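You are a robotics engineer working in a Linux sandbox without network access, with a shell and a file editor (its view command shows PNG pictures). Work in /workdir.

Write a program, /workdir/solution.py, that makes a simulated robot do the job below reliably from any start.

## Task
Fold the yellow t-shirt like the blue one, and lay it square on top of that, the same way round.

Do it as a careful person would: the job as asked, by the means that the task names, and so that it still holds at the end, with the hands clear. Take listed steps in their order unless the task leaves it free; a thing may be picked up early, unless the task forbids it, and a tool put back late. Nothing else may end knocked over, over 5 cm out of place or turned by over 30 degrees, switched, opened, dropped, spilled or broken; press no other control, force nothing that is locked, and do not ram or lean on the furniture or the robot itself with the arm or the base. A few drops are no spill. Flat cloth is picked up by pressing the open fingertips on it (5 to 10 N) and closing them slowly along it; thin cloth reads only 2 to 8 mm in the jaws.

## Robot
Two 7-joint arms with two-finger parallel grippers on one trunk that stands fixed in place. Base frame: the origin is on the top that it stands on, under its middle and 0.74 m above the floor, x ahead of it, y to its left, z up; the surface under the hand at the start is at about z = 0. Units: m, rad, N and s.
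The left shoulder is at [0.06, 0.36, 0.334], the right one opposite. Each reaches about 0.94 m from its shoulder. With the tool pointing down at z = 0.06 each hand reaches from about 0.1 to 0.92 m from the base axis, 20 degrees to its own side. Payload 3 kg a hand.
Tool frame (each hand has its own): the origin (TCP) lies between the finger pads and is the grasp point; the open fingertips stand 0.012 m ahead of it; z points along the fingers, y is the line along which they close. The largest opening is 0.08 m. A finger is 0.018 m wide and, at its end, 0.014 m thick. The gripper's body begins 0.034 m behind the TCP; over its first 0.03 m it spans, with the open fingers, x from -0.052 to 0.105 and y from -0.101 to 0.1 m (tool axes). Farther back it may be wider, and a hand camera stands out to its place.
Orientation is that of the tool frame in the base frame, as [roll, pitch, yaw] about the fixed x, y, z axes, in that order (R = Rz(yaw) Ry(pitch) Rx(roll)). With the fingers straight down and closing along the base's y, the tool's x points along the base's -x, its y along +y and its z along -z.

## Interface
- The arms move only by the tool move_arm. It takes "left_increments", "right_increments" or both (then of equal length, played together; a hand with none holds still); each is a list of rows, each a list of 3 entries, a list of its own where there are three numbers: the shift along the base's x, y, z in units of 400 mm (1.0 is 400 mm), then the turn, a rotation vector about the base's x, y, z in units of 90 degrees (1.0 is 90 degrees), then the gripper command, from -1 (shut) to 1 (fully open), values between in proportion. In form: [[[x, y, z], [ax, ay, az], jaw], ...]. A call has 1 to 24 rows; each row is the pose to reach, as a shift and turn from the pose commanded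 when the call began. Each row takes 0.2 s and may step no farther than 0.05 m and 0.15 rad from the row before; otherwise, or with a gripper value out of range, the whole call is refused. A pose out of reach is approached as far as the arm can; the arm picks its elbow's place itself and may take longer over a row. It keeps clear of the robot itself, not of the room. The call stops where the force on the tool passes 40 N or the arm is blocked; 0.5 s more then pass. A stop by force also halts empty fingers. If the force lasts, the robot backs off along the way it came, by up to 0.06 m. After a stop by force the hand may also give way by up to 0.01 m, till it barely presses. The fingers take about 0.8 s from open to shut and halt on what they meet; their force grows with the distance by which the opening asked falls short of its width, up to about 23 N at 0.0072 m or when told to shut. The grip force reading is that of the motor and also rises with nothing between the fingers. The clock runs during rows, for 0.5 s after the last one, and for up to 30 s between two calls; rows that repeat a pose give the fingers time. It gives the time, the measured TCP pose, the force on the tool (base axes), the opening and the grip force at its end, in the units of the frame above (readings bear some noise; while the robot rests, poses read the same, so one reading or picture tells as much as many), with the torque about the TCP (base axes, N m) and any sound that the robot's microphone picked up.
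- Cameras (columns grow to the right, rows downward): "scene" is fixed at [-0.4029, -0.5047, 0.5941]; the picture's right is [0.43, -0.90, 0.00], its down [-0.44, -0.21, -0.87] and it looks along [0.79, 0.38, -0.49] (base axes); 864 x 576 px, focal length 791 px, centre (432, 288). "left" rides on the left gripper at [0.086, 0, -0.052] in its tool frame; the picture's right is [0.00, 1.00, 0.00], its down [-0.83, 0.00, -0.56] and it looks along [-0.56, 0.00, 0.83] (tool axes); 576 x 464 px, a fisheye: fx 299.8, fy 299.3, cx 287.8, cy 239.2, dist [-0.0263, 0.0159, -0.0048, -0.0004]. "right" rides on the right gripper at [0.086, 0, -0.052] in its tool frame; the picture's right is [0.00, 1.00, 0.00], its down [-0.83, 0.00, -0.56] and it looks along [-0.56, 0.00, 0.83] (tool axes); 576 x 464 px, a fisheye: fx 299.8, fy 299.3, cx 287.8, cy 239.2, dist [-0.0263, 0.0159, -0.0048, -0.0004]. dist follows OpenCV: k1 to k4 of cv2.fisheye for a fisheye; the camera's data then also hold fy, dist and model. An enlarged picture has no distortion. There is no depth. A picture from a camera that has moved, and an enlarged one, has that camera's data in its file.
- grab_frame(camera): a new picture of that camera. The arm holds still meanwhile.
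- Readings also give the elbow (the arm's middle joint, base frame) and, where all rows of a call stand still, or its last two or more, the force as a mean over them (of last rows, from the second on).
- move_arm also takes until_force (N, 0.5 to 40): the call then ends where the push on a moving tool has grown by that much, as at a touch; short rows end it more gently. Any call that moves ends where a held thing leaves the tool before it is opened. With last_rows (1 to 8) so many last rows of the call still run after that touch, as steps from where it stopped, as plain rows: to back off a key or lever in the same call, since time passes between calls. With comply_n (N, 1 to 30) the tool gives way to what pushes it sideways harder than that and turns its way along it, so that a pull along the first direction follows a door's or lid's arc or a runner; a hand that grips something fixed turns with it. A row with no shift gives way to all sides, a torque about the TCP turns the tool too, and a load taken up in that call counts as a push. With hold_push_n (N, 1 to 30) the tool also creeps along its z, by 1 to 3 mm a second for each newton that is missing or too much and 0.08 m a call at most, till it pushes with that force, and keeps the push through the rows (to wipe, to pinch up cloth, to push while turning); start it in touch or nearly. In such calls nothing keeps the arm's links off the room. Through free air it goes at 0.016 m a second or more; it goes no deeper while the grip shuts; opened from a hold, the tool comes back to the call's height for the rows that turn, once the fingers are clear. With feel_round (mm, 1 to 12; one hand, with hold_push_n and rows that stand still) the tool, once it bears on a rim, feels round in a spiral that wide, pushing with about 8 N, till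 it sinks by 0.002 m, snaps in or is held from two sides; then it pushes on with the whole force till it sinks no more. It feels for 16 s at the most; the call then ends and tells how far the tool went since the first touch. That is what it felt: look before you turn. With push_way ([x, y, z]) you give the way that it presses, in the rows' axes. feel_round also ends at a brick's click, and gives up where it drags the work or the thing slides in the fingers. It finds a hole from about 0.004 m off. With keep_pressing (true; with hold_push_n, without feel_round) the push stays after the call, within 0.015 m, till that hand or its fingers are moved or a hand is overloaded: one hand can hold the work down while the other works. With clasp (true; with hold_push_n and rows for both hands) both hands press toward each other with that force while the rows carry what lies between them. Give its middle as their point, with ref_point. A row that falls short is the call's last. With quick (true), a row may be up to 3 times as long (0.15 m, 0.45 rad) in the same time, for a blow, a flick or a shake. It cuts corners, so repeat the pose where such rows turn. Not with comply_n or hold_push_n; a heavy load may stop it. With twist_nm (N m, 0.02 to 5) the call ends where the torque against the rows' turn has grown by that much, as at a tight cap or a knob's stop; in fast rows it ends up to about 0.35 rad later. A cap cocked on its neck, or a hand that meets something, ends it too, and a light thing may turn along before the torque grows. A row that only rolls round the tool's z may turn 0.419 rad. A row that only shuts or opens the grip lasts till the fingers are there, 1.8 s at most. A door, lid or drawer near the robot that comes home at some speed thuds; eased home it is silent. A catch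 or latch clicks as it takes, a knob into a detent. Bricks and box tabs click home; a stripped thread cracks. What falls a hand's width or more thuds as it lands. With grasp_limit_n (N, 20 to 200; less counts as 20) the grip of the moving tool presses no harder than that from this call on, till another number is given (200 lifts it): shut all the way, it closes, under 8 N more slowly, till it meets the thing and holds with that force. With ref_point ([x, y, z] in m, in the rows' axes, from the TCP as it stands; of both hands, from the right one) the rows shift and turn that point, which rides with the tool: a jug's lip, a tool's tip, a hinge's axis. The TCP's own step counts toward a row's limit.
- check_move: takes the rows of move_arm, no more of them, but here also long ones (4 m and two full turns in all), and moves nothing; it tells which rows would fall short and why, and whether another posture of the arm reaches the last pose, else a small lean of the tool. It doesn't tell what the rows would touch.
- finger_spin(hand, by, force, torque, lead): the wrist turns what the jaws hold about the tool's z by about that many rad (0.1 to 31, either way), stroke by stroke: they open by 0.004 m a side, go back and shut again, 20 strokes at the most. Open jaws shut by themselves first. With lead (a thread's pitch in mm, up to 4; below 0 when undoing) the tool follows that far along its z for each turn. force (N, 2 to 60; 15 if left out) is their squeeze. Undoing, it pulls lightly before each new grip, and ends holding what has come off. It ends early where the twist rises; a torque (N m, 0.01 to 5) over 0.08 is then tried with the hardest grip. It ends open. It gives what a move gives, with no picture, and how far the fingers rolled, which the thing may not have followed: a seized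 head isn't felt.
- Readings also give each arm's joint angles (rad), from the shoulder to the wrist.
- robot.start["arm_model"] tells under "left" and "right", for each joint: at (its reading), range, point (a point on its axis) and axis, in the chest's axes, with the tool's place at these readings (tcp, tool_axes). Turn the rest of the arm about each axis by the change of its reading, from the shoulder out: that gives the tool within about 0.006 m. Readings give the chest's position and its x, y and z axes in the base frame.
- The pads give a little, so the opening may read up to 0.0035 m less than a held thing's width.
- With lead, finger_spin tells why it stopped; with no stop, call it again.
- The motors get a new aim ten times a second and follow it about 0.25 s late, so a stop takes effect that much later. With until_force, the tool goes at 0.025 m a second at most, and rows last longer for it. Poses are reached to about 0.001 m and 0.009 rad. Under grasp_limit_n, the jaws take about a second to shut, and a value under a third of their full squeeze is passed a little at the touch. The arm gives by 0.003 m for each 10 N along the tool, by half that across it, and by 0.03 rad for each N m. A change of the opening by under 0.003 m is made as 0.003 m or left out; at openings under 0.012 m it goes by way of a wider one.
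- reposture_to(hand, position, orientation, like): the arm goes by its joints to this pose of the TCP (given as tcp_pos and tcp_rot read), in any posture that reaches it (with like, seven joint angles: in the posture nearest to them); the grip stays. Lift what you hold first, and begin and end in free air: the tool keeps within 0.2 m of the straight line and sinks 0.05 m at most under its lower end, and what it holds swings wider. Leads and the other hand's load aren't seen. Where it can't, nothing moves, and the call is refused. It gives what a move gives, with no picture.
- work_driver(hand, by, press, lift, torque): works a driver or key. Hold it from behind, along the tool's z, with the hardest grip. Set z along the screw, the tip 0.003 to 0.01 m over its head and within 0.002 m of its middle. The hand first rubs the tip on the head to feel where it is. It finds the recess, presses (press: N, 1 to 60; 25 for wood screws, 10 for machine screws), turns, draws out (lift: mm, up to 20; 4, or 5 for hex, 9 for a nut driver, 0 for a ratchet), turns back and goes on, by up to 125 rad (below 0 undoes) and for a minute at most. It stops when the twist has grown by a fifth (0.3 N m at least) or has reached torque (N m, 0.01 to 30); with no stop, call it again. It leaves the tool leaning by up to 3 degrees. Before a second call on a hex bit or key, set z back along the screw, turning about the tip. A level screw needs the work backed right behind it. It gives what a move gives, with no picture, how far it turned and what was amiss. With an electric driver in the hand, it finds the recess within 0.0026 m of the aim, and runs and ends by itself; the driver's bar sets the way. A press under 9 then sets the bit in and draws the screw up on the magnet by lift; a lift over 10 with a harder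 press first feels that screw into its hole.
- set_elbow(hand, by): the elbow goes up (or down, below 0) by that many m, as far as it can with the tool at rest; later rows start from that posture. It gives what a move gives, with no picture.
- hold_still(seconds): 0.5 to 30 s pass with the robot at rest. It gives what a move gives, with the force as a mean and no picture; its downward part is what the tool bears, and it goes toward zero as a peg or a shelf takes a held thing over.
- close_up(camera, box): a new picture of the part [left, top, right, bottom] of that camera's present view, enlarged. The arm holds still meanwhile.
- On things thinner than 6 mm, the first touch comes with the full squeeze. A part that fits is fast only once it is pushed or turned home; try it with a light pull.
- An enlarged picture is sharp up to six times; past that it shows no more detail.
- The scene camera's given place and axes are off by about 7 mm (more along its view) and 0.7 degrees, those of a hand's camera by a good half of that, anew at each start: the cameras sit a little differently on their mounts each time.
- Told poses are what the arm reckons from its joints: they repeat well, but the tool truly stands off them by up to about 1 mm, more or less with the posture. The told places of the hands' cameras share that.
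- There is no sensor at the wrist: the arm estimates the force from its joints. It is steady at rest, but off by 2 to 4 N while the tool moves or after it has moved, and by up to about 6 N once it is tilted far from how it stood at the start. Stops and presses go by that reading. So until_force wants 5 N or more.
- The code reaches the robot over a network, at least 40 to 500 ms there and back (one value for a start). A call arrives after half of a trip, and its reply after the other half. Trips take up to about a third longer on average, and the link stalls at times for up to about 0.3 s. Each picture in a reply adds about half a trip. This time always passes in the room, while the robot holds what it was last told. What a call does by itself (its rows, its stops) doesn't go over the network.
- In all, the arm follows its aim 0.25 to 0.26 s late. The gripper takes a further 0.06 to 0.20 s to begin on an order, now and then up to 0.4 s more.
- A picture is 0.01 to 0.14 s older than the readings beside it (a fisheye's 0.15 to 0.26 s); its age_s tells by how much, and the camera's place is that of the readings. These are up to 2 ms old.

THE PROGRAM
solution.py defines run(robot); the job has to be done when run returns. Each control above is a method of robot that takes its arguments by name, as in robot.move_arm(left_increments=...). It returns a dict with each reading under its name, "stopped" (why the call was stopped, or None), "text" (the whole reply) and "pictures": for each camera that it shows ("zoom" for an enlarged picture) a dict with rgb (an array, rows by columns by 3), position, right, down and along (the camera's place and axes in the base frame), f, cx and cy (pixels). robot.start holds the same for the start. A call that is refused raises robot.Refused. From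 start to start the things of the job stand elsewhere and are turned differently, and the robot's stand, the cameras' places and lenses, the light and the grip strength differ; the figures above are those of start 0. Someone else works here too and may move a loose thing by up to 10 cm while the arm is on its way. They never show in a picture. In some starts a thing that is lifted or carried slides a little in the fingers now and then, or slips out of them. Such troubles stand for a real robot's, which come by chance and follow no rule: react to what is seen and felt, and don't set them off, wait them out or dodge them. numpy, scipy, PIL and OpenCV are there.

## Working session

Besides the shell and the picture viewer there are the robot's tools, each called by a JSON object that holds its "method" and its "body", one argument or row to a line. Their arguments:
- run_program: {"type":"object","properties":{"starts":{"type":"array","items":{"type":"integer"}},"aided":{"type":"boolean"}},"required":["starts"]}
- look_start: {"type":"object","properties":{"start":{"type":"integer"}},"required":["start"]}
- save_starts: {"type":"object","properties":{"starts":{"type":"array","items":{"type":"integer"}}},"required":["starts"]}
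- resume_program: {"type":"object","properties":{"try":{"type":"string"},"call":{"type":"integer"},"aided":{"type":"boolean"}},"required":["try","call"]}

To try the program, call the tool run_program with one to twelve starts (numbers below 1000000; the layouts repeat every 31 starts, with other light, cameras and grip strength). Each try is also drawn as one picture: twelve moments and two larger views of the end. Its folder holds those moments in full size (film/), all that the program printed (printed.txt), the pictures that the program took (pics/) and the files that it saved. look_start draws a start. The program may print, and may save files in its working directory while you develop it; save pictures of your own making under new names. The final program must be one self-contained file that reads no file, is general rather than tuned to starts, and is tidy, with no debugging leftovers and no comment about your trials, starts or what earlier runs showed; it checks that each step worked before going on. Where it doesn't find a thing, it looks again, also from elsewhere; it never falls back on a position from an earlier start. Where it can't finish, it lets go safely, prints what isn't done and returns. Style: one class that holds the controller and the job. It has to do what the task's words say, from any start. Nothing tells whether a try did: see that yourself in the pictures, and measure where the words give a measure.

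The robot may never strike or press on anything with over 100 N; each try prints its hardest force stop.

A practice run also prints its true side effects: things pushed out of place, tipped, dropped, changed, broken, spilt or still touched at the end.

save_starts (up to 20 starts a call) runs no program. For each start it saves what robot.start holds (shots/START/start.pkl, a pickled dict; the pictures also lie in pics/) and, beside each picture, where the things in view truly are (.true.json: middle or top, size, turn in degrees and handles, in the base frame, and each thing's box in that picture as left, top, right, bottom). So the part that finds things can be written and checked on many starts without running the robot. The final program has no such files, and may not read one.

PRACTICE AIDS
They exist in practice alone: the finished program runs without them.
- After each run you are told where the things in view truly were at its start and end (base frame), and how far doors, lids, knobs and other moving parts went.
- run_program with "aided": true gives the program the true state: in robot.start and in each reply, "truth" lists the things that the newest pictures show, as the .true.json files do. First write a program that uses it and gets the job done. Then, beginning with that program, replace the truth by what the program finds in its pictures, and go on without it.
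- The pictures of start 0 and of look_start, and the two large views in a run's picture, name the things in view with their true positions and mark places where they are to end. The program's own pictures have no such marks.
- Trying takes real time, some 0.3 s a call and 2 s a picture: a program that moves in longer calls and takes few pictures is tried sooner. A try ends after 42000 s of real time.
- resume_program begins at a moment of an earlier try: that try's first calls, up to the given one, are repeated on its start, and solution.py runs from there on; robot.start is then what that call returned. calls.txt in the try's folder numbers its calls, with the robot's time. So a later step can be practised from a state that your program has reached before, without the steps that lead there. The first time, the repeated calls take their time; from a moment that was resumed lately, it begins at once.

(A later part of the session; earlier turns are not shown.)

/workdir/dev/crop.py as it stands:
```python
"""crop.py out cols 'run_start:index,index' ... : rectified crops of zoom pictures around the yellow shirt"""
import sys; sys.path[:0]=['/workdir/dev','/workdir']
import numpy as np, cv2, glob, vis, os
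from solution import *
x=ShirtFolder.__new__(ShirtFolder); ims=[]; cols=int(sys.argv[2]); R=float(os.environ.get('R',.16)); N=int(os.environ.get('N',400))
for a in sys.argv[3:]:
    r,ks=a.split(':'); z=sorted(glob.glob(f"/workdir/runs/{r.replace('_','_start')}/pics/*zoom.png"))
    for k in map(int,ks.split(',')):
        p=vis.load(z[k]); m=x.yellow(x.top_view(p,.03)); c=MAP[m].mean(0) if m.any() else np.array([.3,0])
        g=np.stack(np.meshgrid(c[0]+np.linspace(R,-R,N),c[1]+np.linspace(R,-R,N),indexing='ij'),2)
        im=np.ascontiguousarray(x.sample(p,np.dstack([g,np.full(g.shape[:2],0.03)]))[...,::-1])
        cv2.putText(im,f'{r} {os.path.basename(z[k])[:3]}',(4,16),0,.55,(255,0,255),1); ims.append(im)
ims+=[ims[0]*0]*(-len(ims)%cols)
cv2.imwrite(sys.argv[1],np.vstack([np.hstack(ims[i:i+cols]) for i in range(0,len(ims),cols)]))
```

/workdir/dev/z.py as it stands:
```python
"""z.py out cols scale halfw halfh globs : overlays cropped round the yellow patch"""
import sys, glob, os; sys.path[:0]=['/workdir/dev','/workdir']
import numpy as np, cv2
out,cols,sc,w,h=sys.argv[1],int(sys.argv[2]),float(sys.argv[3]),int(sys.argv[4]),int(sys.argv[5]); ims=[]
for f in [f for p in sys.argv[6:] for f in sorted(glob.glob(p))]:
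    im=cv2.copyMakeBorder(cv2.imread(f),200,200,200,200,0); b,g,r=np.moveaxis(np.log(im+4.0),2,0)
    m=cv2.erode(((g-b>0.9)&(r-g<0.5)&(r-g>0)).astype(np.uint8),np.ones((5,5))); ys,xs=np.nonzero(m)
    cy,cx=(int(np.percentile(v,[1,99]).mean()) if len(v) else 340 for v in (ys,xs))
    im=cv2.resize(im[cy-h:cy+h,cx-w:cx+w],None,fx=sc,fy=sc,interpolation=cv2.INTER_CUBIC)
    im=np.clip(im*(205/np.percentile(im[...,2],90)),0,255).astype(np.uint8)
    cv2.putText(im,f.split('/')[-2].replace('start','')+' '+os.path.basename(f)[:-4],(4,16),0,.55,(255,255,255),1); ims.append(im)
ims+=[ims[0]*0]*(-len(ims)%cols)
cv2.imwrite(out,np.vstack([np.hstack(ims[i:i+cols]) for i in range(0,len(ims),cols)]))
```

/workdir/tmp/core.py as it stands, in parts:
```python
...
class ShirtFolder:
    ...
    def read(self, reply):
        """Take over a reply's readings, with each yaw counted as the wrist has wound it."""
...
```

```bash
cd /workdir; N=380 python dev/crop.py tmp/a.png 4 033_40:-5,-3,-1 033_47:-6,-4,-2 033_55:-8,-6,-4,-2; python dev/z.py tmp/b.png 6 0.75 170 130 'runs/033_start33/v*lie.png' 'runs/033_start33/v*slanting.png' 'runs/033_start56/v*lie.png' 'runs/033_start60/v*lie.png'; for s in 33 40 55 56 60; do grep -B3 -A1 "passed its limit" runs/033_start$s/log.txt | grep -v plan | sed 's/l:\[.*r:\[/r:[/; s/(the readings.*//' | cut -c1-220; done
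```

```text
 168.7  1137 press z=[17.5 15.2] push=[10.4  2.8]
 169.6  1144 press z=[17.4 15.2] push=[12.2  3.6]
 170.6  1151 press z=[17.6 15.3] push=[8.9 2.9]
 171.6  1158 STOP stopped in row 2 (right hand): the force on the tool passed its limit at 57 N 
 171.6  1158 press z=[18.5 15. ] push=[2.5 6.8]
 191.7  1218 press z=[15.3 14.9] push=[3.5 1. ]
 192.7  1225 press z=[14.9 14.4] push=[7.2 7.2]
 194.3  1238 STOP stopped in row 2 (right hand): the force on the tool passed its limit at 57 N 
 200.0  1282 pinched r:[ 0.4   -0.54   0.015  1.54   0.    -0.002] F[-1.3, 1.9, 3.3] w=0.0042 q=[-0.4, 0.4, -0.0, 2.7, 0.3, 0.1, -2.2]
 149.9  1242 press z=[13.2 15.2] push=[0.6 1.6]
 150.9  1249 press z=[13.2 14.9] push=[0.4 3.4]
 151.9  1256 press z=[13.2 15. ] push=[0.6 2.3]
 152.8  1263 STOP stopped in row 2 (right hand): the force on the tool passed its limit at 69 N 
 152.8  1263 press z=[13.2 15.6] push=[0.1 1. ]
--
 234.8  1676 press z=[15.3 15.3] push=[2.8 3.3]
 235.8  1686 press z=[15.1 15.2] push=[6.1 3.1]
 237.1  1698 STOP stopped in row 2 (right hand): the force on the tool passed its limit at 58 N 
 237.1  1698 press z=[15.6 15.7] push=[ 0.3 -0.8]
 163.2  1061 press z=[15.4 15.4] push=[4.8 0.4]
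 164.4  1068 press z=[15.4 15.1] push=[4.8 3. ]
 165.6  1076 press z=[15.4 14.8] push=[ 4.7 10.5]
 166.6  1084 STOP stopped in row 1 (right hand): the force on the tool passed its limit at 52 N 
 172.4  1114 pinched r:[ 0.363 -0.604  0.015  1.367 -0.007 -0.002] F[0.7, -0.7, 6.2] w=0.0044 q=[-0.6, 0.4, -0.0, 2.7, 0.2, 0.1, -2.2]
--
 364.9  1998 grips
 379.0  2023 press z=[15.2 15.4] push=[4.5 0.6]
 380.4  2033 STOP stopped in row 2 (right hand): the force on the tool passed its limit at 70 N 
 380.4  2033 press z=[15.6 14.9] push=[1.3 6.8]
 166.3  1169 press z=[14.8 14.8] push=[3.8 2.6]
 167.5  1175 press z=[14.8 15.1] push=[5.3 1.4]
 168.5  1181 STOP stopped in row 1 (right hand): the force on the tool passed its limit at 50 N 
 168.5  1181 press z=[15.2 15.7] push=[ 2.  -0.8]
--
 301.7  1833 grips
 315.3  1854 press z=[15.5 15.6] push=[3.  3.7]
 316.8  1863 STOP stopped in row 2 (right hand): the force on the tool passed its limit at 54 N 
 316.8  1863 press z=[16.  14.7] push=[0.4 2. ]
```

View /workdir/tmp/a.png

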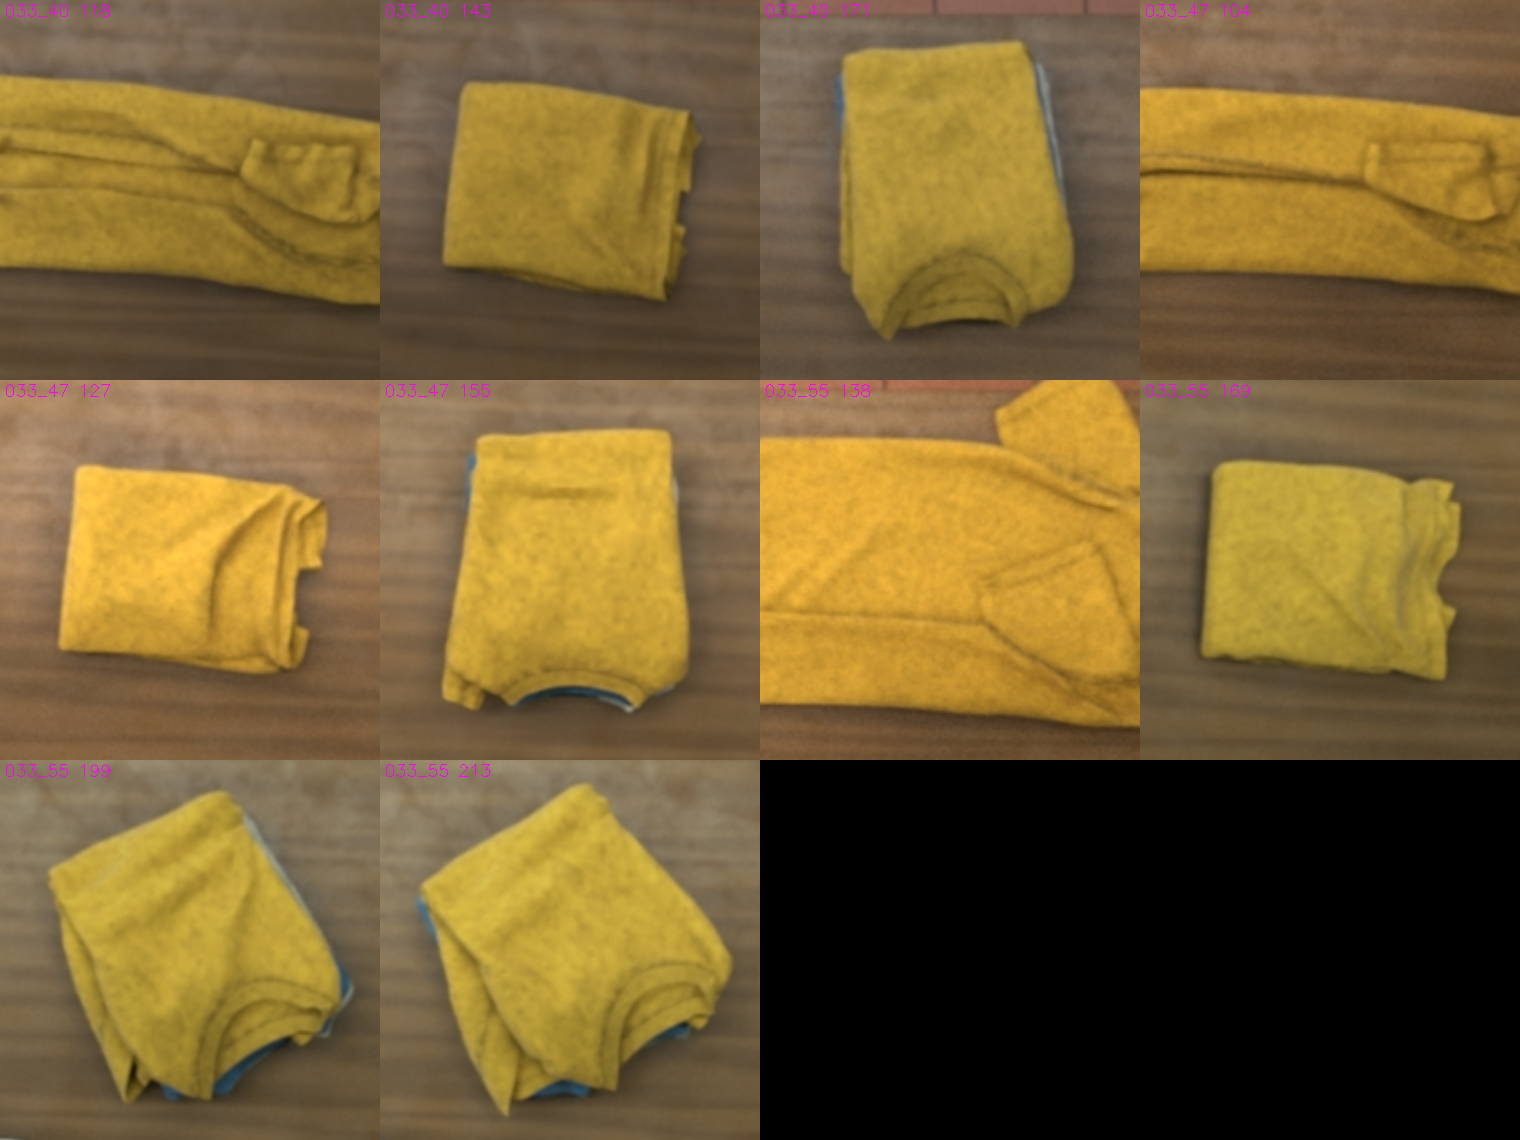

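View /workdir/tmp/b.png

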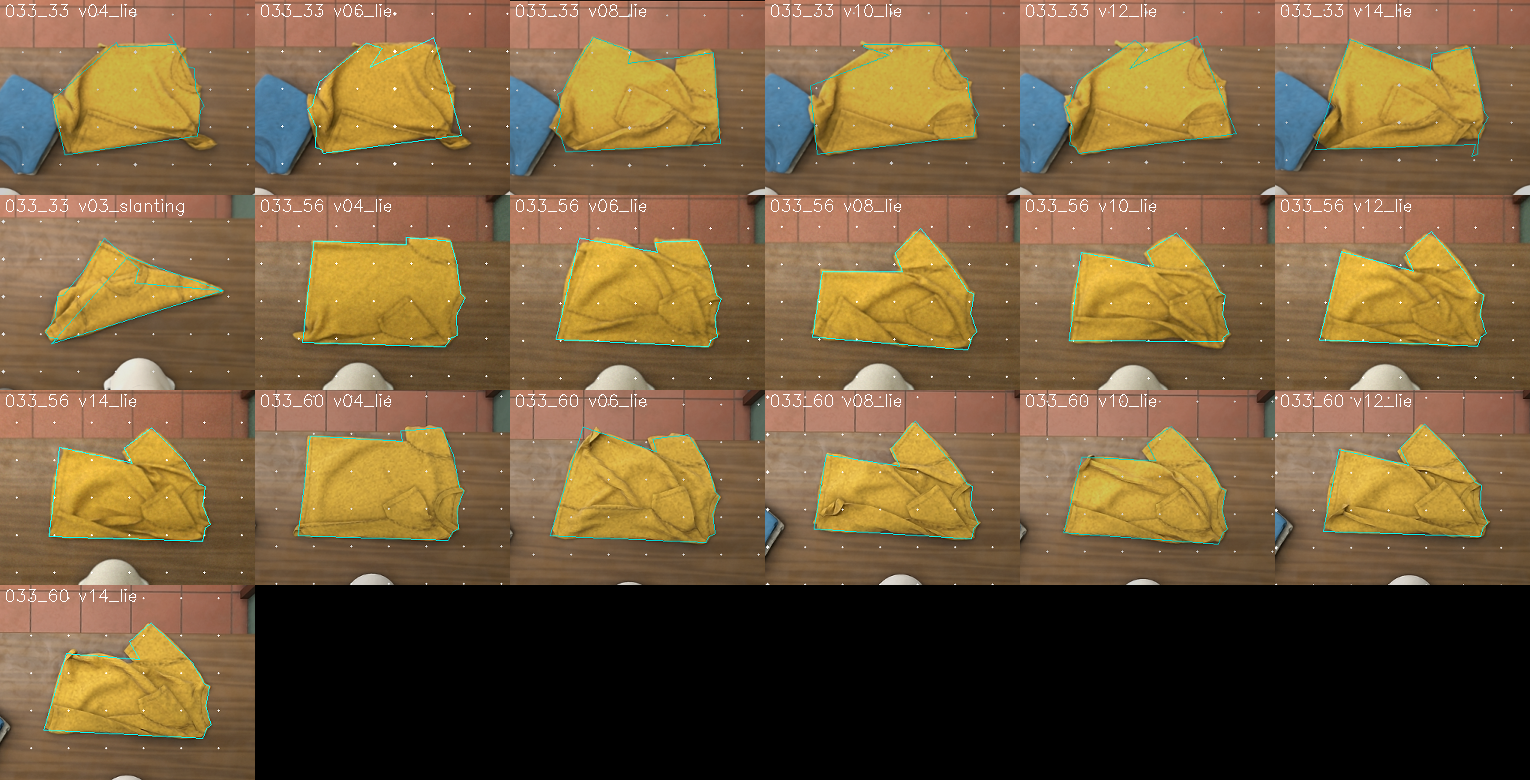

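```bash
cd /workdir; cat > dev/turns.py <<'E'
import re,glob,numpy as np
num=lambda s:np.array(s.replace(',',' ').split(),float)
for f in sorted(glob.glob('runs/0[23][0-9]_start*/log.txt')):
    if int(f[5:8])<24: continue
    L=open(f).read().splitlines(); cur=None; out=[]
    for l in L:
        if re.search(r' grips$',l) or ' slanting ' in l: cur=dict(kind='S' if 'slanting' in l else 'T',stop=0,press='')
        if cur is None: continue
        if 'passed its limit' in l: cur['stop']=1
        if ' press ' in l: cur['press']=l.split('press ')[1]
        if ' pinched ' in l: cur['w']=[round(float(w)*1000,1) for w in re.findall(r'w=([\d.]+)',l)]
        if ' lie shape' in l and 'w' in cur:
            s=num(re.search(r'shape=\[([^]]*)\]',l)[1]); e=float(re.search(r'error=([\d.]+)',l)[1])
            print(f[5:17].ljust(13),cur['kind'],'STOP' if cur['stop'] else '    ',cur['w'],cur['press'].ljust(34),s[:6],e,l.split('front=')[1],'BAD' if min(s[4:6])<.405 and cur['kind']=='T' else ''); cur=None
E
python dev/turns.py | awk '{print}' | cut -c1-150
```

```text
024_start12/  S      [4.7, 4.3] z=[14.8 15.2] push=[0.1 4.2]       [0.104 0.149 0.151 0.073 0.378 0.424] 0.009 0.334 
024_start12/  T      [3.5, 3.5] z=[15.1 15. ] push=[6.9 8.8]       [0.098 0.1   0.168 0.169 0.42  0.443] 0.004 0.844 
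024_start12/  T      [3.5, 4.7] z=[15.1 14.2] push=[6.7 7.6]       [0.097 0.133 0.149 0.136 0.432 0.441] 0.003 0.335 
024_start13/  S      [4.7, 4.7] z=[14.3 14.7] push=[7.5 5.5]       [0.112 0.131 0.15  0.116 0.426 0.433] 0.004 0.37 
024_start13/  T      [5.1, 4.7] z=[14.7 14.8] push=[6.1 5. ]       [0.094 0.095 0.163 0.163 0.419 0.443] 0.003 0.921 
024_start13/  T      [4.7, 4.7] z=[14.6 14.9] push=[5.1 4.6]       [0.099 0.118 0.151 0.142 0.432 0.436] 0.004 0.24 
024_start24/  S STOP [4.0, 4.3] z=[13.3 14.8] push=[-3.4  1.7]     [0.097 0.143 0.163 0.14  0.406 0.435] 0.006 1.0 
024_start24/  T      [3.7, 3.7] z=[15.4 14.7] push=[7.3 6. ]       [0.096 0.107 0.153 0.137 0.423 0.435] 0.004 0.369 
024_start3/l  S      [3.2, 3.7] z=[13.6 14.6] push=[-1.6  5.3]     [0.1   0.164 0.156 0.122 0.404 0.437] 0.005 0.369 
024_start3/l  T      [4.0, 4.4] z=[15.1 14.6] push=[6.5 4.9]       [0.095 0.105 0.167 0.16  0.425 0.439] 0.003 0.921 
024_start3/l  T      [4.4, 4.3] z=[15.4 15.3] push=[4.3 4.7]       [0.098 0.111 0.157 0.131 0.428 0.442] 0.003 0.294 
024_start5/l  S      [3.7, 3.4] z=[13.8 14.2] push=[4.2 5.7]       [0.085 0.141 0.159 0.098 0.404 0.403] 0.007 0.932 
024_start5/l  T      [4.0, 4.1] z=[15.9 14.1] push=[5.  4.6]       [0.097 0.079 0.162 0.136 0.428 0.42 ] 0.003 0.323 
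024_start9/l  S      [3.8, 4.6] z=[15.3 13.7] push=[ 4.9 -0.3]     [0.083 0.131 0.149 0.082 0.379 0.367] 0.011 0.178 
024_start9/l  T      [3.8, 3.8] z=[15.1 14.2] push=[4.4 7.7]       [0.076 0.106 0.16  0.121 0.401 0.427] 0.005 0.823 BAD
024_start9/l  T      [4.6, 4.9] z=[15. 15.] push=[4.6 6.5]         [0.093 0.106 0.152 0.127 0.419 0.435] 0.003 0.172 
025_start11/  S      [2.8, 4.9] z=[15.1 15. ] push=[0. 6.]         [0.094 0.171 0.149 0.11  0.408 0.436] 0.004 0.25 
025_start11/  T      [3.5, 3.5] z=[15.2 14.6] push=[5.  8.1]       [0.082 0.071 0.159 0.178 0.433 0.437] 0.003 0.572 
025_start11/  T      [4.6, 4.6] z=[15.1 14.4] push=[5.8 7.2]       [0.09  0.101 0.157 0.144 0.435 0.437] 0.003 0.315 
025_start19/  S      [3.8, 4.2] z=[16.6 14.1] push=[2.3 5.5]       [0.089 0.146 0.143 0.114 0.415 0.433] 0.004 0.315 
025_start25/  S STOP [4.1, 4.3] z=[13.5 14.8] push=[-0.6  2.6]     [0.093 0.159 0.159 0.127 0.404 0.43 ] 0.005 0.294 
025_start25/  T      [4.2, 4.0] z=[15.2 14.7] push=[5.3 7. ]       [0.091 0.075 0.16  0.154 0.426 0.444] 0.002 0.661 
025_start25/  T      [4.5, 3.7] z=[15.2 14.4] push=[4.6 8. ]       [0.089 0.117 0.155 0.132 0.426 0.445] 0.002 0.377 
025_start29/  S      [3.0, 3.0] z=[14.4 14.8] push=[5.3 4.8]       [0.089 0.136 0.154 0.125 0.392 0.429] 0.005 1.0 
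025_start29/  T      [3.8, 4.9] z=[14.6 14.4] push=[6.2 7.1]       [0.088 0.09  0.16  0.135 0.425 0.429] 0.003 0.324 
025_start5/l  S      [4.3, 4.6] z=[13.3 14.2] push=[0.  4.4]       [0.075 0.155 0.148 0.112 0.403 0.428] 0.004 0.338 
025_start5/l  T      [4.1, 3.5] z=[14.9 14.6] push=[4.7 4.7]       [0.091 0.089 0.162 0.153 0.422 0.439] 0.003 0.733 
025_start5/l  T      [4.6, 4.2] z=[14.7 14. ] push=[ 5.6 10.2]     [0.089 0.11  0.152 0.125 0.426 0.439] 0.002 0.247 
025_start8/l  S      [4.4, 4.7] z=[13.1 15.4] push=[0.8 5.8]       [0.082 0.179 0.14  0.104 0.421 0.428] 0.004 0.262 
025_start8/l  T      [4.4, 4.0] z=[15.3 14.7] push=[4.6 5.1]       [0.086 0.078 0.161 0.155 0.424 0.44 ] 0.003 0.854 
025_start8/l  T      [3.6, 4.2] z=[15.3 14.5] push=[4.8 8.3]       [0.086 0.102 0.151 0.129 0.431 0.441] 0.003 0.319 
028_start11/  S      [4.2, 4.9] z=[14.9 15.3] push=[5.8 1.1]       [0.08  0.154 0.148 0.112 0.412 0.439] 0.004 0.746 
028_start11/  T      [3.8, 4.6] z=[14.8 14.4] push=[5.2 9.4]       [0.091 0.067 0.162 0.181 0.433 0.43 ] 0.003 0.128 
028_start12/  S STOP [4.3, 5.1] z=[15.1 13.6] push=[2.5 4.6]       [0.094 0.155 0.154 0.113 0.408 0.439] 0.004 0.883 
028_start12/  T      [4.3, 3.9] z=[14.7 14.6] push=[7.2 4.3]       [0.088 0.079 0.155 0.176 0.43  0.437] 0.003 0.113 
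028_start13/  S      [3.1, 3.5] z=[15.1 15.3] push=[5.  6.7]       [0.078 0.14  0.159 0.147 0.399 0.411] 0.004 0.387 
028_start13/  T      [3.1, 3.1] z=[14.9 14.6] push=[6.6 4.6]       [0.049 0.097 0.137 0.144 0.418 0.425] 0.007 0.28 
028_start13/  T      [3.9, 3.5] z=[14.1 15. ] push=[11.8  6.9]     [0.121 0.033 0.157 0.189 0.43  0.369] 0.006 0.398 BAD
028_start13/  T      [3.9, 3.1] z=[14.8 14.2] push=[5.9 5.1]       [0.063 0.091 0.127 0.152 0.427 0.418] 0.006 0.723 
028_start13/  T      [3.1, 3.5] z=[14.5 14.9] push=[5.5 6.4]       [0.096 0.056 0.137 0.196 0.431 0.384] 0.005 0.207 BAD
028_start13/  T      [3.1, 3.5] z=[14.7 14.8] push=[5.4 6.9]       [0.102 0.06  0.131 0.181 0.426 0.383] 0.005 0.853 BAD
028_start22/  S      [3.5, 3.9] z=[12.9 14.8] push=[0.2 4.7]       [0.084 0.151 0.153 0.127 0.409 0.434] 0.004 0.3 
028_start22/  T      [4.3, 4.3] z=[15.3 14.7] push=[4.3 5.5]       [0.085 0.075 0.158 0.165 0.429 0.436] 0.002 0.731 
028_start22/  T      [3.9, 3.5] z=[15.3 14.5] push=[4.8 4.9]       [0.088 0.102 0.15  0.134 0.43  0.435] 0.002 0.311 
028_start5/l  S STOP [5.2, 3.4] z=[13.  14.3] push=[ 0.  11.8]     [ 0.017  0.103  0.161 -0.019  0.435  0.334] 0.03 0.288 
028_start8/l  S      [3.4, 4.6] z=[13.7 14.7] push=[-1.3  6.9]     [0.083 0.157 0.152 0.119 0.416 0.435] 0.004 0.32 
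028_start8/l  T      [4.0, 4.2] z=[14.9 14.8] push=[7.  4.3]       [0.086 0.093 0.16  0.152 0.425 0.443] 0.003 0.785 
028_start8/l  T      [4.2, 4.2] z=[15.1 14.8] push=[4.9 4.2]       [0.092 0.107 0.154 0.127 0.43  0.442] 0.002 0.31 
032_start31/  S      [4.7, 5.0] z=[15.2 14. ] push=[4.8 0.9]       [0.089 0.137 0.147 0.114 0.401 0.429] 0.004 1.0 
032_start31/  T      [4.3, 4.3] z=[14.8 14.9] push=[8.  4.9]       [0.088 0.069 0.156 0.179 0.426 0.426] 0.002 0.209 
032_start42/  S      [4.2, 3.8] z=[16.  14.1] push=[4.6 3. ]       [0.092 0.159 0.142 0.129 0.414 0.42 ] 0.003 0.259 
032_start42/  T      [4.6, 4.2] z=[14.7 14.7] push=[6.  5.2]       [0.091 0.088 0.16  0.154 0.426 0.428] 0.004 0.816 
032_start42/  T      [3.8, 4.2] z=[15.5 14.7] push=[4.2 4.4]       [0.093 0.091 0.158 0.156 0.426 0.429] 0.003 0.256 
032_start43/  S      [4.3, 3.0] z=[14.7 14.7] push=[5.5 1.6]       [0.085 0.13  0.148 0.111 0.391 0.35 ] 0.009 0.232 
032_start43/  T      [4.0, 5.9] z=[14.8 17.1] push=[5.5 7.3]       [0.089 0.058 0.161 0.158 0.359 0.403] 0.007 0.57 BAD
032_start43/  T      [4.3, 4.3] z=[14.8 15.6] push=[6.9 5.4]       [0.097 0.098 0.157 0.149 0.425 0.428] 0.003 0.199 
032_start45/  S      [2.9, 2.9] z=[14.5 14. ] push=[6.6 6. ]       [ 0.024  0.088  0.151 -0.011  0.434  0.344] 0.028 0.227 
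032_start45/  S      [4.6, 4.6] z=[14.4 14.2] push=[6.3 4.5]       [0.094 0.143 0.154 0.112 0.396 0.434] 0.004 0.232 
032_start50/  S      [4.0, 4.3] z=[14.8 15. ] push=[5.7 5.1]       [0.08  0.111 0.15  0.085 0.382 0.404] 0.007 0.237 
032_start50/  T STOP [3.6, 4.3] z=[15.7 17.1] push=[2.2 1.6]       [0.098 0.06  0.163 0.146 0.426 0.434] 0.003 0.62 
032_start50/  T      [3.6, 3.6] z=[14.7 14.9] push=[4.6 6.2]       [0.096 0.107 0.154 0.138 0.423 0.443] 0.003 0.176 
033_start33/  S      [4.0, 4.3] z=[18.3 13.6] push=[9.2 0.6]       [0.125 0.082 0.172 0.069 0.393 0.386] 0.015 0.158 
033_start33/  T STOP [2.0, 3.3] z=[18.5 15. ] push=[2.5 6.8]       [0.102 0.059 0.142 0.181 0.439 0.41 ] 0.008 0.196 
033_start33/  T      [4.0, 4.3] z=[14.8 15. ] push=[4.7 6. ]       [0.102 0.023 0.172 0.155 0.444 0.408] 0.011 0.242 
033_start33/  T      [4.0, 3.0] z=[14.8 14.6] push=[7.8 4.2]       [0.027 0.157 0.131 0.15  0.423 0.413] 0.01 0.357 
033_start40/  S      [3.5, 3.5] z=[12.8 14.7] push=[-0.2  4.7]     [0.084 0.15  0.142 0.096 0.405 0.428] 0.004 0.271 
033_start40/  T      [3.8, 3.8] z=[14.9 14.8] push=[6.6 4.6]       [0.08  0.076 0.16  0.155 0.423 0.434] 0.003 0.805 
033_start40/  T STOP [3.2, 4.2] z=[14.9 14.4] push=[7.2 7.2]       [0.087 0.094 0.149 0.136 0.424 0.43 ] 0.002 0.251 
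033_start47/  S      [5.2, 5.1] z=[13.9 14.6] push=[4.4 5.3]       [0.085 0.179 0.153 0.119 0.411 0.433] 0.004 0.21 
033_start47/  T      [4.0, 3.7] z=[15.2 14.5] push=[4.2 7.4]       [0.079 0.07  0.16  0.158 0.426 0.439] 0.003 0.5 
033_start55/  S STOP [4.3, 4.3] z=[13.2 15.6] push=[0.1 1. ]       [0.081 0.18  0.144 0.1   0.402 0.433] 0.006 0.243 
033_start55/  T      [4.0, 4.3] z=[15.1 14.9] push=[6.2 4.5]       [0.089 0.066 0.161 0.163 0.426 0.435] 0.003 0.619 
033_start55/  T STOP [4.0, 5.0] z=[15.6 15.7] push=[ 0.3 -0.8]     [0.08  0.111 0.148 0.115 0.424 0.437] 0.003 0.255 
033_start56/  S      [4.4, 4.0] z=[14.  15.1] push=[4.2 4.5]       [0.087 0.155 0.157 0.116 0.4   0.426] 0.004 0.365 
033_start56/  T STOP [2.0, 4.4] z=[15.4 14.8] push=[ 4.7 10.5]     [0.08  0.102 0.157 0.173 0.427 0.394] 0.005 0.798 BAD
033_start56/  T      [4.0, 4.0] z=[15.1 14.9] push=[5.2 5.5]       [0.096 0.024 0.127 0.146 0.438 0.396] 0.005 0.268 BAD
033_start56/  T      [4.0, 3.6] z=[15.3 15. ] push=[5.7 4.8]       [0.072 0.035 0.143 0.198 0.427 0.373] 0.007 0.616 BAD
033_start56/  T      [4.0, 4.4] z=[15.4 15.4] push=[5.1 5.9]       [0.085 0.041 0.126 0.19  0.444 0.371] 0.006 0.369 BAD
033_start56/  T      [4.4, 4.4] z=[15.3 15.1] push=[6.3 5.3]       [0.092 0.025 0.138 0.207 0.43  0.37 ] 0.005 0.636 BAD
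033_start60/  S      [2.9, 3.8] z=[12.7 14.9] push=[1. 7.]         [0.086 0.131 0.157 0.137 0.421 0.428] 0.003 0.94 
033_start60/  T STOP [2.4, 4.2] z=[15.2 15.7] push=[ 2.  -0.8]     [0.078 0.113 0.146 0.185 0.436 0.384] 0.005 0.411 BAD
033_start60/  T      [4.0, 4.2] z=[15.3 15.1] push=[4.9 4.4]       [ 0.087 -0.006  0.134  0.196  0.436  0.373] 0.007 0.76 BAD
033_start60/  T      [3.0, 4.5] z=[15.3 15.1] push=[5.3 6.2]       [0.091 0.044 0.138 0.157 0.437 0.381] 0.005 0.277 BAD
033_start60/  T STOP [3.8, 3.0] z=[16.  14.7] push=[0.4 2. ]       [0.084 0.004 0.134 0.204 0.437 0.361] 0.007 0.749 BAD
033_start60/  T      [3.2, 4.5] z=[15.2 14.9] push=[ 5.1 11.7]     [0.085 0.045 0.132 0.157 0.446 0.378] 0.005 0.412 BAD
```

```bash
cd /workdir; cat > dev/spikes.py <<'E'
import re,glob,numpy as np
num=lambda s:np.array(s.replace(',',' ').split(),float)
rows=[]
for f in sorted(glob.glob('runs/0[2-9][0-9]_start*/log.txt')):
    stop={}; z=None
    for l in open(f):
        m=re.search(r'\((left|right) hand\): the force on the tool passed its limit at (\d+)',l)
        if m: stop[m[1][0]]=int(m[2])
        if ' pinched ' in l:
            for h,p,w,q in re.findall(r'([lr]):\[([^]]*)\] F\[[^]]*\] w=([\d.]+) q=\[([^]]*)\]',l):
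                p,q=num(p),num(q)
                if p[2]<.017: rows.append((h=='r',np.hypot(p[0]-.06,abs(p[1]-(.36 if h=='l' else -.36))),*q,p[2],float(w),stop.get(h,0),p[4]))
            stop={}
        elif 'TROUBLE' in l: stop={}
R=np.array(rows); np.set_printoptions(precision=3,suppress=True,linewidth=200)
print(R[R[:,11]>0])
for h in (0,1):
  for lo,hi in ((0,2.25),(2.25,2.45),(2.45,2.55),(2.55,2.65),(2.65,2.75),(2.75,4)):
    s=R[(R[:,0]==h)&(R[:,5]>lo)&(R[:,5]<=hi)]; print(h,'q4',lo,hi,len(s),(s[:,11]>0).sum())
  for lo,hi in ((-1,0.05),(.05,.15),(.15,.25),(.25,.35),(.35,.55),(.55,4)):
    s=R[(R[:,0]==h)&(R[:,7]>lo)&(R[:,7]<=hi)]; print(h,'q6',lo,hi,len(s),(s[:,11]>0).sum())
print(R[(R[:,11]==0)&(R[:,5]>2.55)])
E
python dev/spikes.py
```

```text
[[  1.      0.316  -0.4     0.3    -0.      2.9    -0.1    -0.1     1.2     0.013   0.003  43.     -0.004]
 [  0.      0.428   0.7     0.4     0.      2.6    -0.1     0.1    -0.6     0.014   0.003  45.     -0.002]
 [  1.      0.384  -0.4     0.4    -0.      2.7     0.1     0.1     1.2     0.015   0.004  59.     -0.002]
 [  1.      0.338  -0.      0.3    -0.      2.9     0.1    -0.     -1.6     0.015   0.008  52.      0.016]
 [  1.      0.288   1.2     0.3    -0.1     2.9    -0.3     0.1    -3.3     0.014   0.004  40.     -0.154]
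 [  1.      0.326  -0.7     0.3    -0.      2.9     0.     -0.1     0.8     0.013   0.003  80.     -0.003]
 [  0.      0.335  -0.9    -0.6     2.3     2.7     1.5     0.5     0.9     0.013   0.003  40.     -0.002]
 [  1.      0.273  -0.7    -0.6     2.3     2.8     1.2     0.3     1.4     0.014   0.004 109.     -0.253]
 [  1.      0.3     0.8     0.3     0.4     2.9     0.7    -0.1    -1.9     0.013   0.004  60.     -0.059]
 [  1.      0.289   0.6     0.3     0.3     2.8    -1.1     0.3    -0.      0.014   0.003  62.      0.235]
 [  0.      0.511   0.9     0.6     0.4     2.3    -0.6     0.4     0.9     0.013   0.004  40.      0.   ]
 [  1.      0.26   -0.6    -0.6     2.2     2.9     1.1     0.4     1.6     0.015   0.004  40.     -0.339]
 [  1.      0.384   0.      0.4    -0.      2.7     0.2     0.1    -2.8     0.015   0.004  48.      0.005]
 [  1.      0.384   0.2     0.4    -0.      2.7     0.1     0.1    -2.7     0.015   0.004  53.      0.002]
 [  1.      0.335   0.6     0.3     0.      2.9    -0.     -0.     -0.8     0.014   0.005  49.      0.002]
 [  1.      0.392   0.2     0.4    -0.      2.7     0.      0.1    -0.6     0.015   0.004  49.     -0.005]
 [  1.      0.396   0.1     0.4    -0.1     2.7     0.2     0.1    -2.8     0.015   0.003  52.      0.005]
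 [  0.      0.39   -0.3     0.4    -0.1     2.7     0.3     0.1     1.      0.015   0.004  52.     -0.012]
 [  1.      0.443   0.6     0.4    -0.1     2.5     0.1     0.2    -1.4     0.015   0.003  57.      0.002]
 [  1.      0.385  -0.4     0.4    -0.      2.7     0.3     0.1    -2.2     0.015   0.004  57.      0.   ]
 [  1.      0.341  -0.1     0.3     0.      2.8     0.1    -0.      0.5     0.015   0.004  69.      0.007]
 [  1.      0.372  -0.4     0.4    -0.1     2.7     0.3     0.      0.8     0.015   0.005  58.     -0.019]
 [  1.      0.389  -0.6     0.4    -0.      2.7     0.2     0.1    -2.2     0.015   0.004  52.     -0.007]
 [  1.      0.359  -0.5     0.3    -0.      2.8     0.2     0.     -2.4     0.016   0.004  70.      0.005]
 [  1.      0.392  -0.4     0.4    -0.      2.7     0.3     0.1    -2.2     0.015   0.004  50.     -0.007]
 [  1.      0.383  -0.4     0.4    -0.      2.7     0.1     0.1    -2.1     0.015   0.003  54.     -0.004]]
0 q4 0 2.25 104 0
0 q4 2.25 2.45 65 1
0 q4 2.45 2.55 22 0
0 q4 2.55 2.65 20 1
0 q4 2.65 2.75 7 2
0 q4 2.75 4 7 0
0 q6 -1 0.05 3 0
0 q6 0.05 0.15 16 2
0 q6 0.15 0.25 50 0
0 q6 0.25 0.35 48 0
0 q6 0.35 0.55 36 2
0 q6 0.55 4 72 0
1 q4 0 2.25 34 0
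1 q4 2.25 2.45 51 0
1 q4 2.45 2.55 40 1
1 q4 2.55 2.65 41 0
1 q4 2.65 2.75 38 10
1 q4 2.75 4 33 11
1 q6 -1 0.05 29 8
1 q6 0.05 0.15 65 10
1 q6 0.15 0.25 64 1
1 q6 0.25 0.35 44 2
1 q6 0.35 0.55 25 1
1 q6 0.55 4 10 0
[[ 1.     0.392  0.4   ...  0.007  0.     0.003]
 [ 0.     0.428  0.7   ...  0.003  0.    -0.002]
 [ 1.     0.375  0.4   ...  0.003  0.     0.08 ]
 ...
 [ 1.     0.361 -0.3   ...  0.004  0.     0.007]
 [ 1.     0.368 -0.3   ...  0.004  0.    -0.003]
 [ 1.     0.381 -0.3   ...  0.003  0.     0.004]]
```

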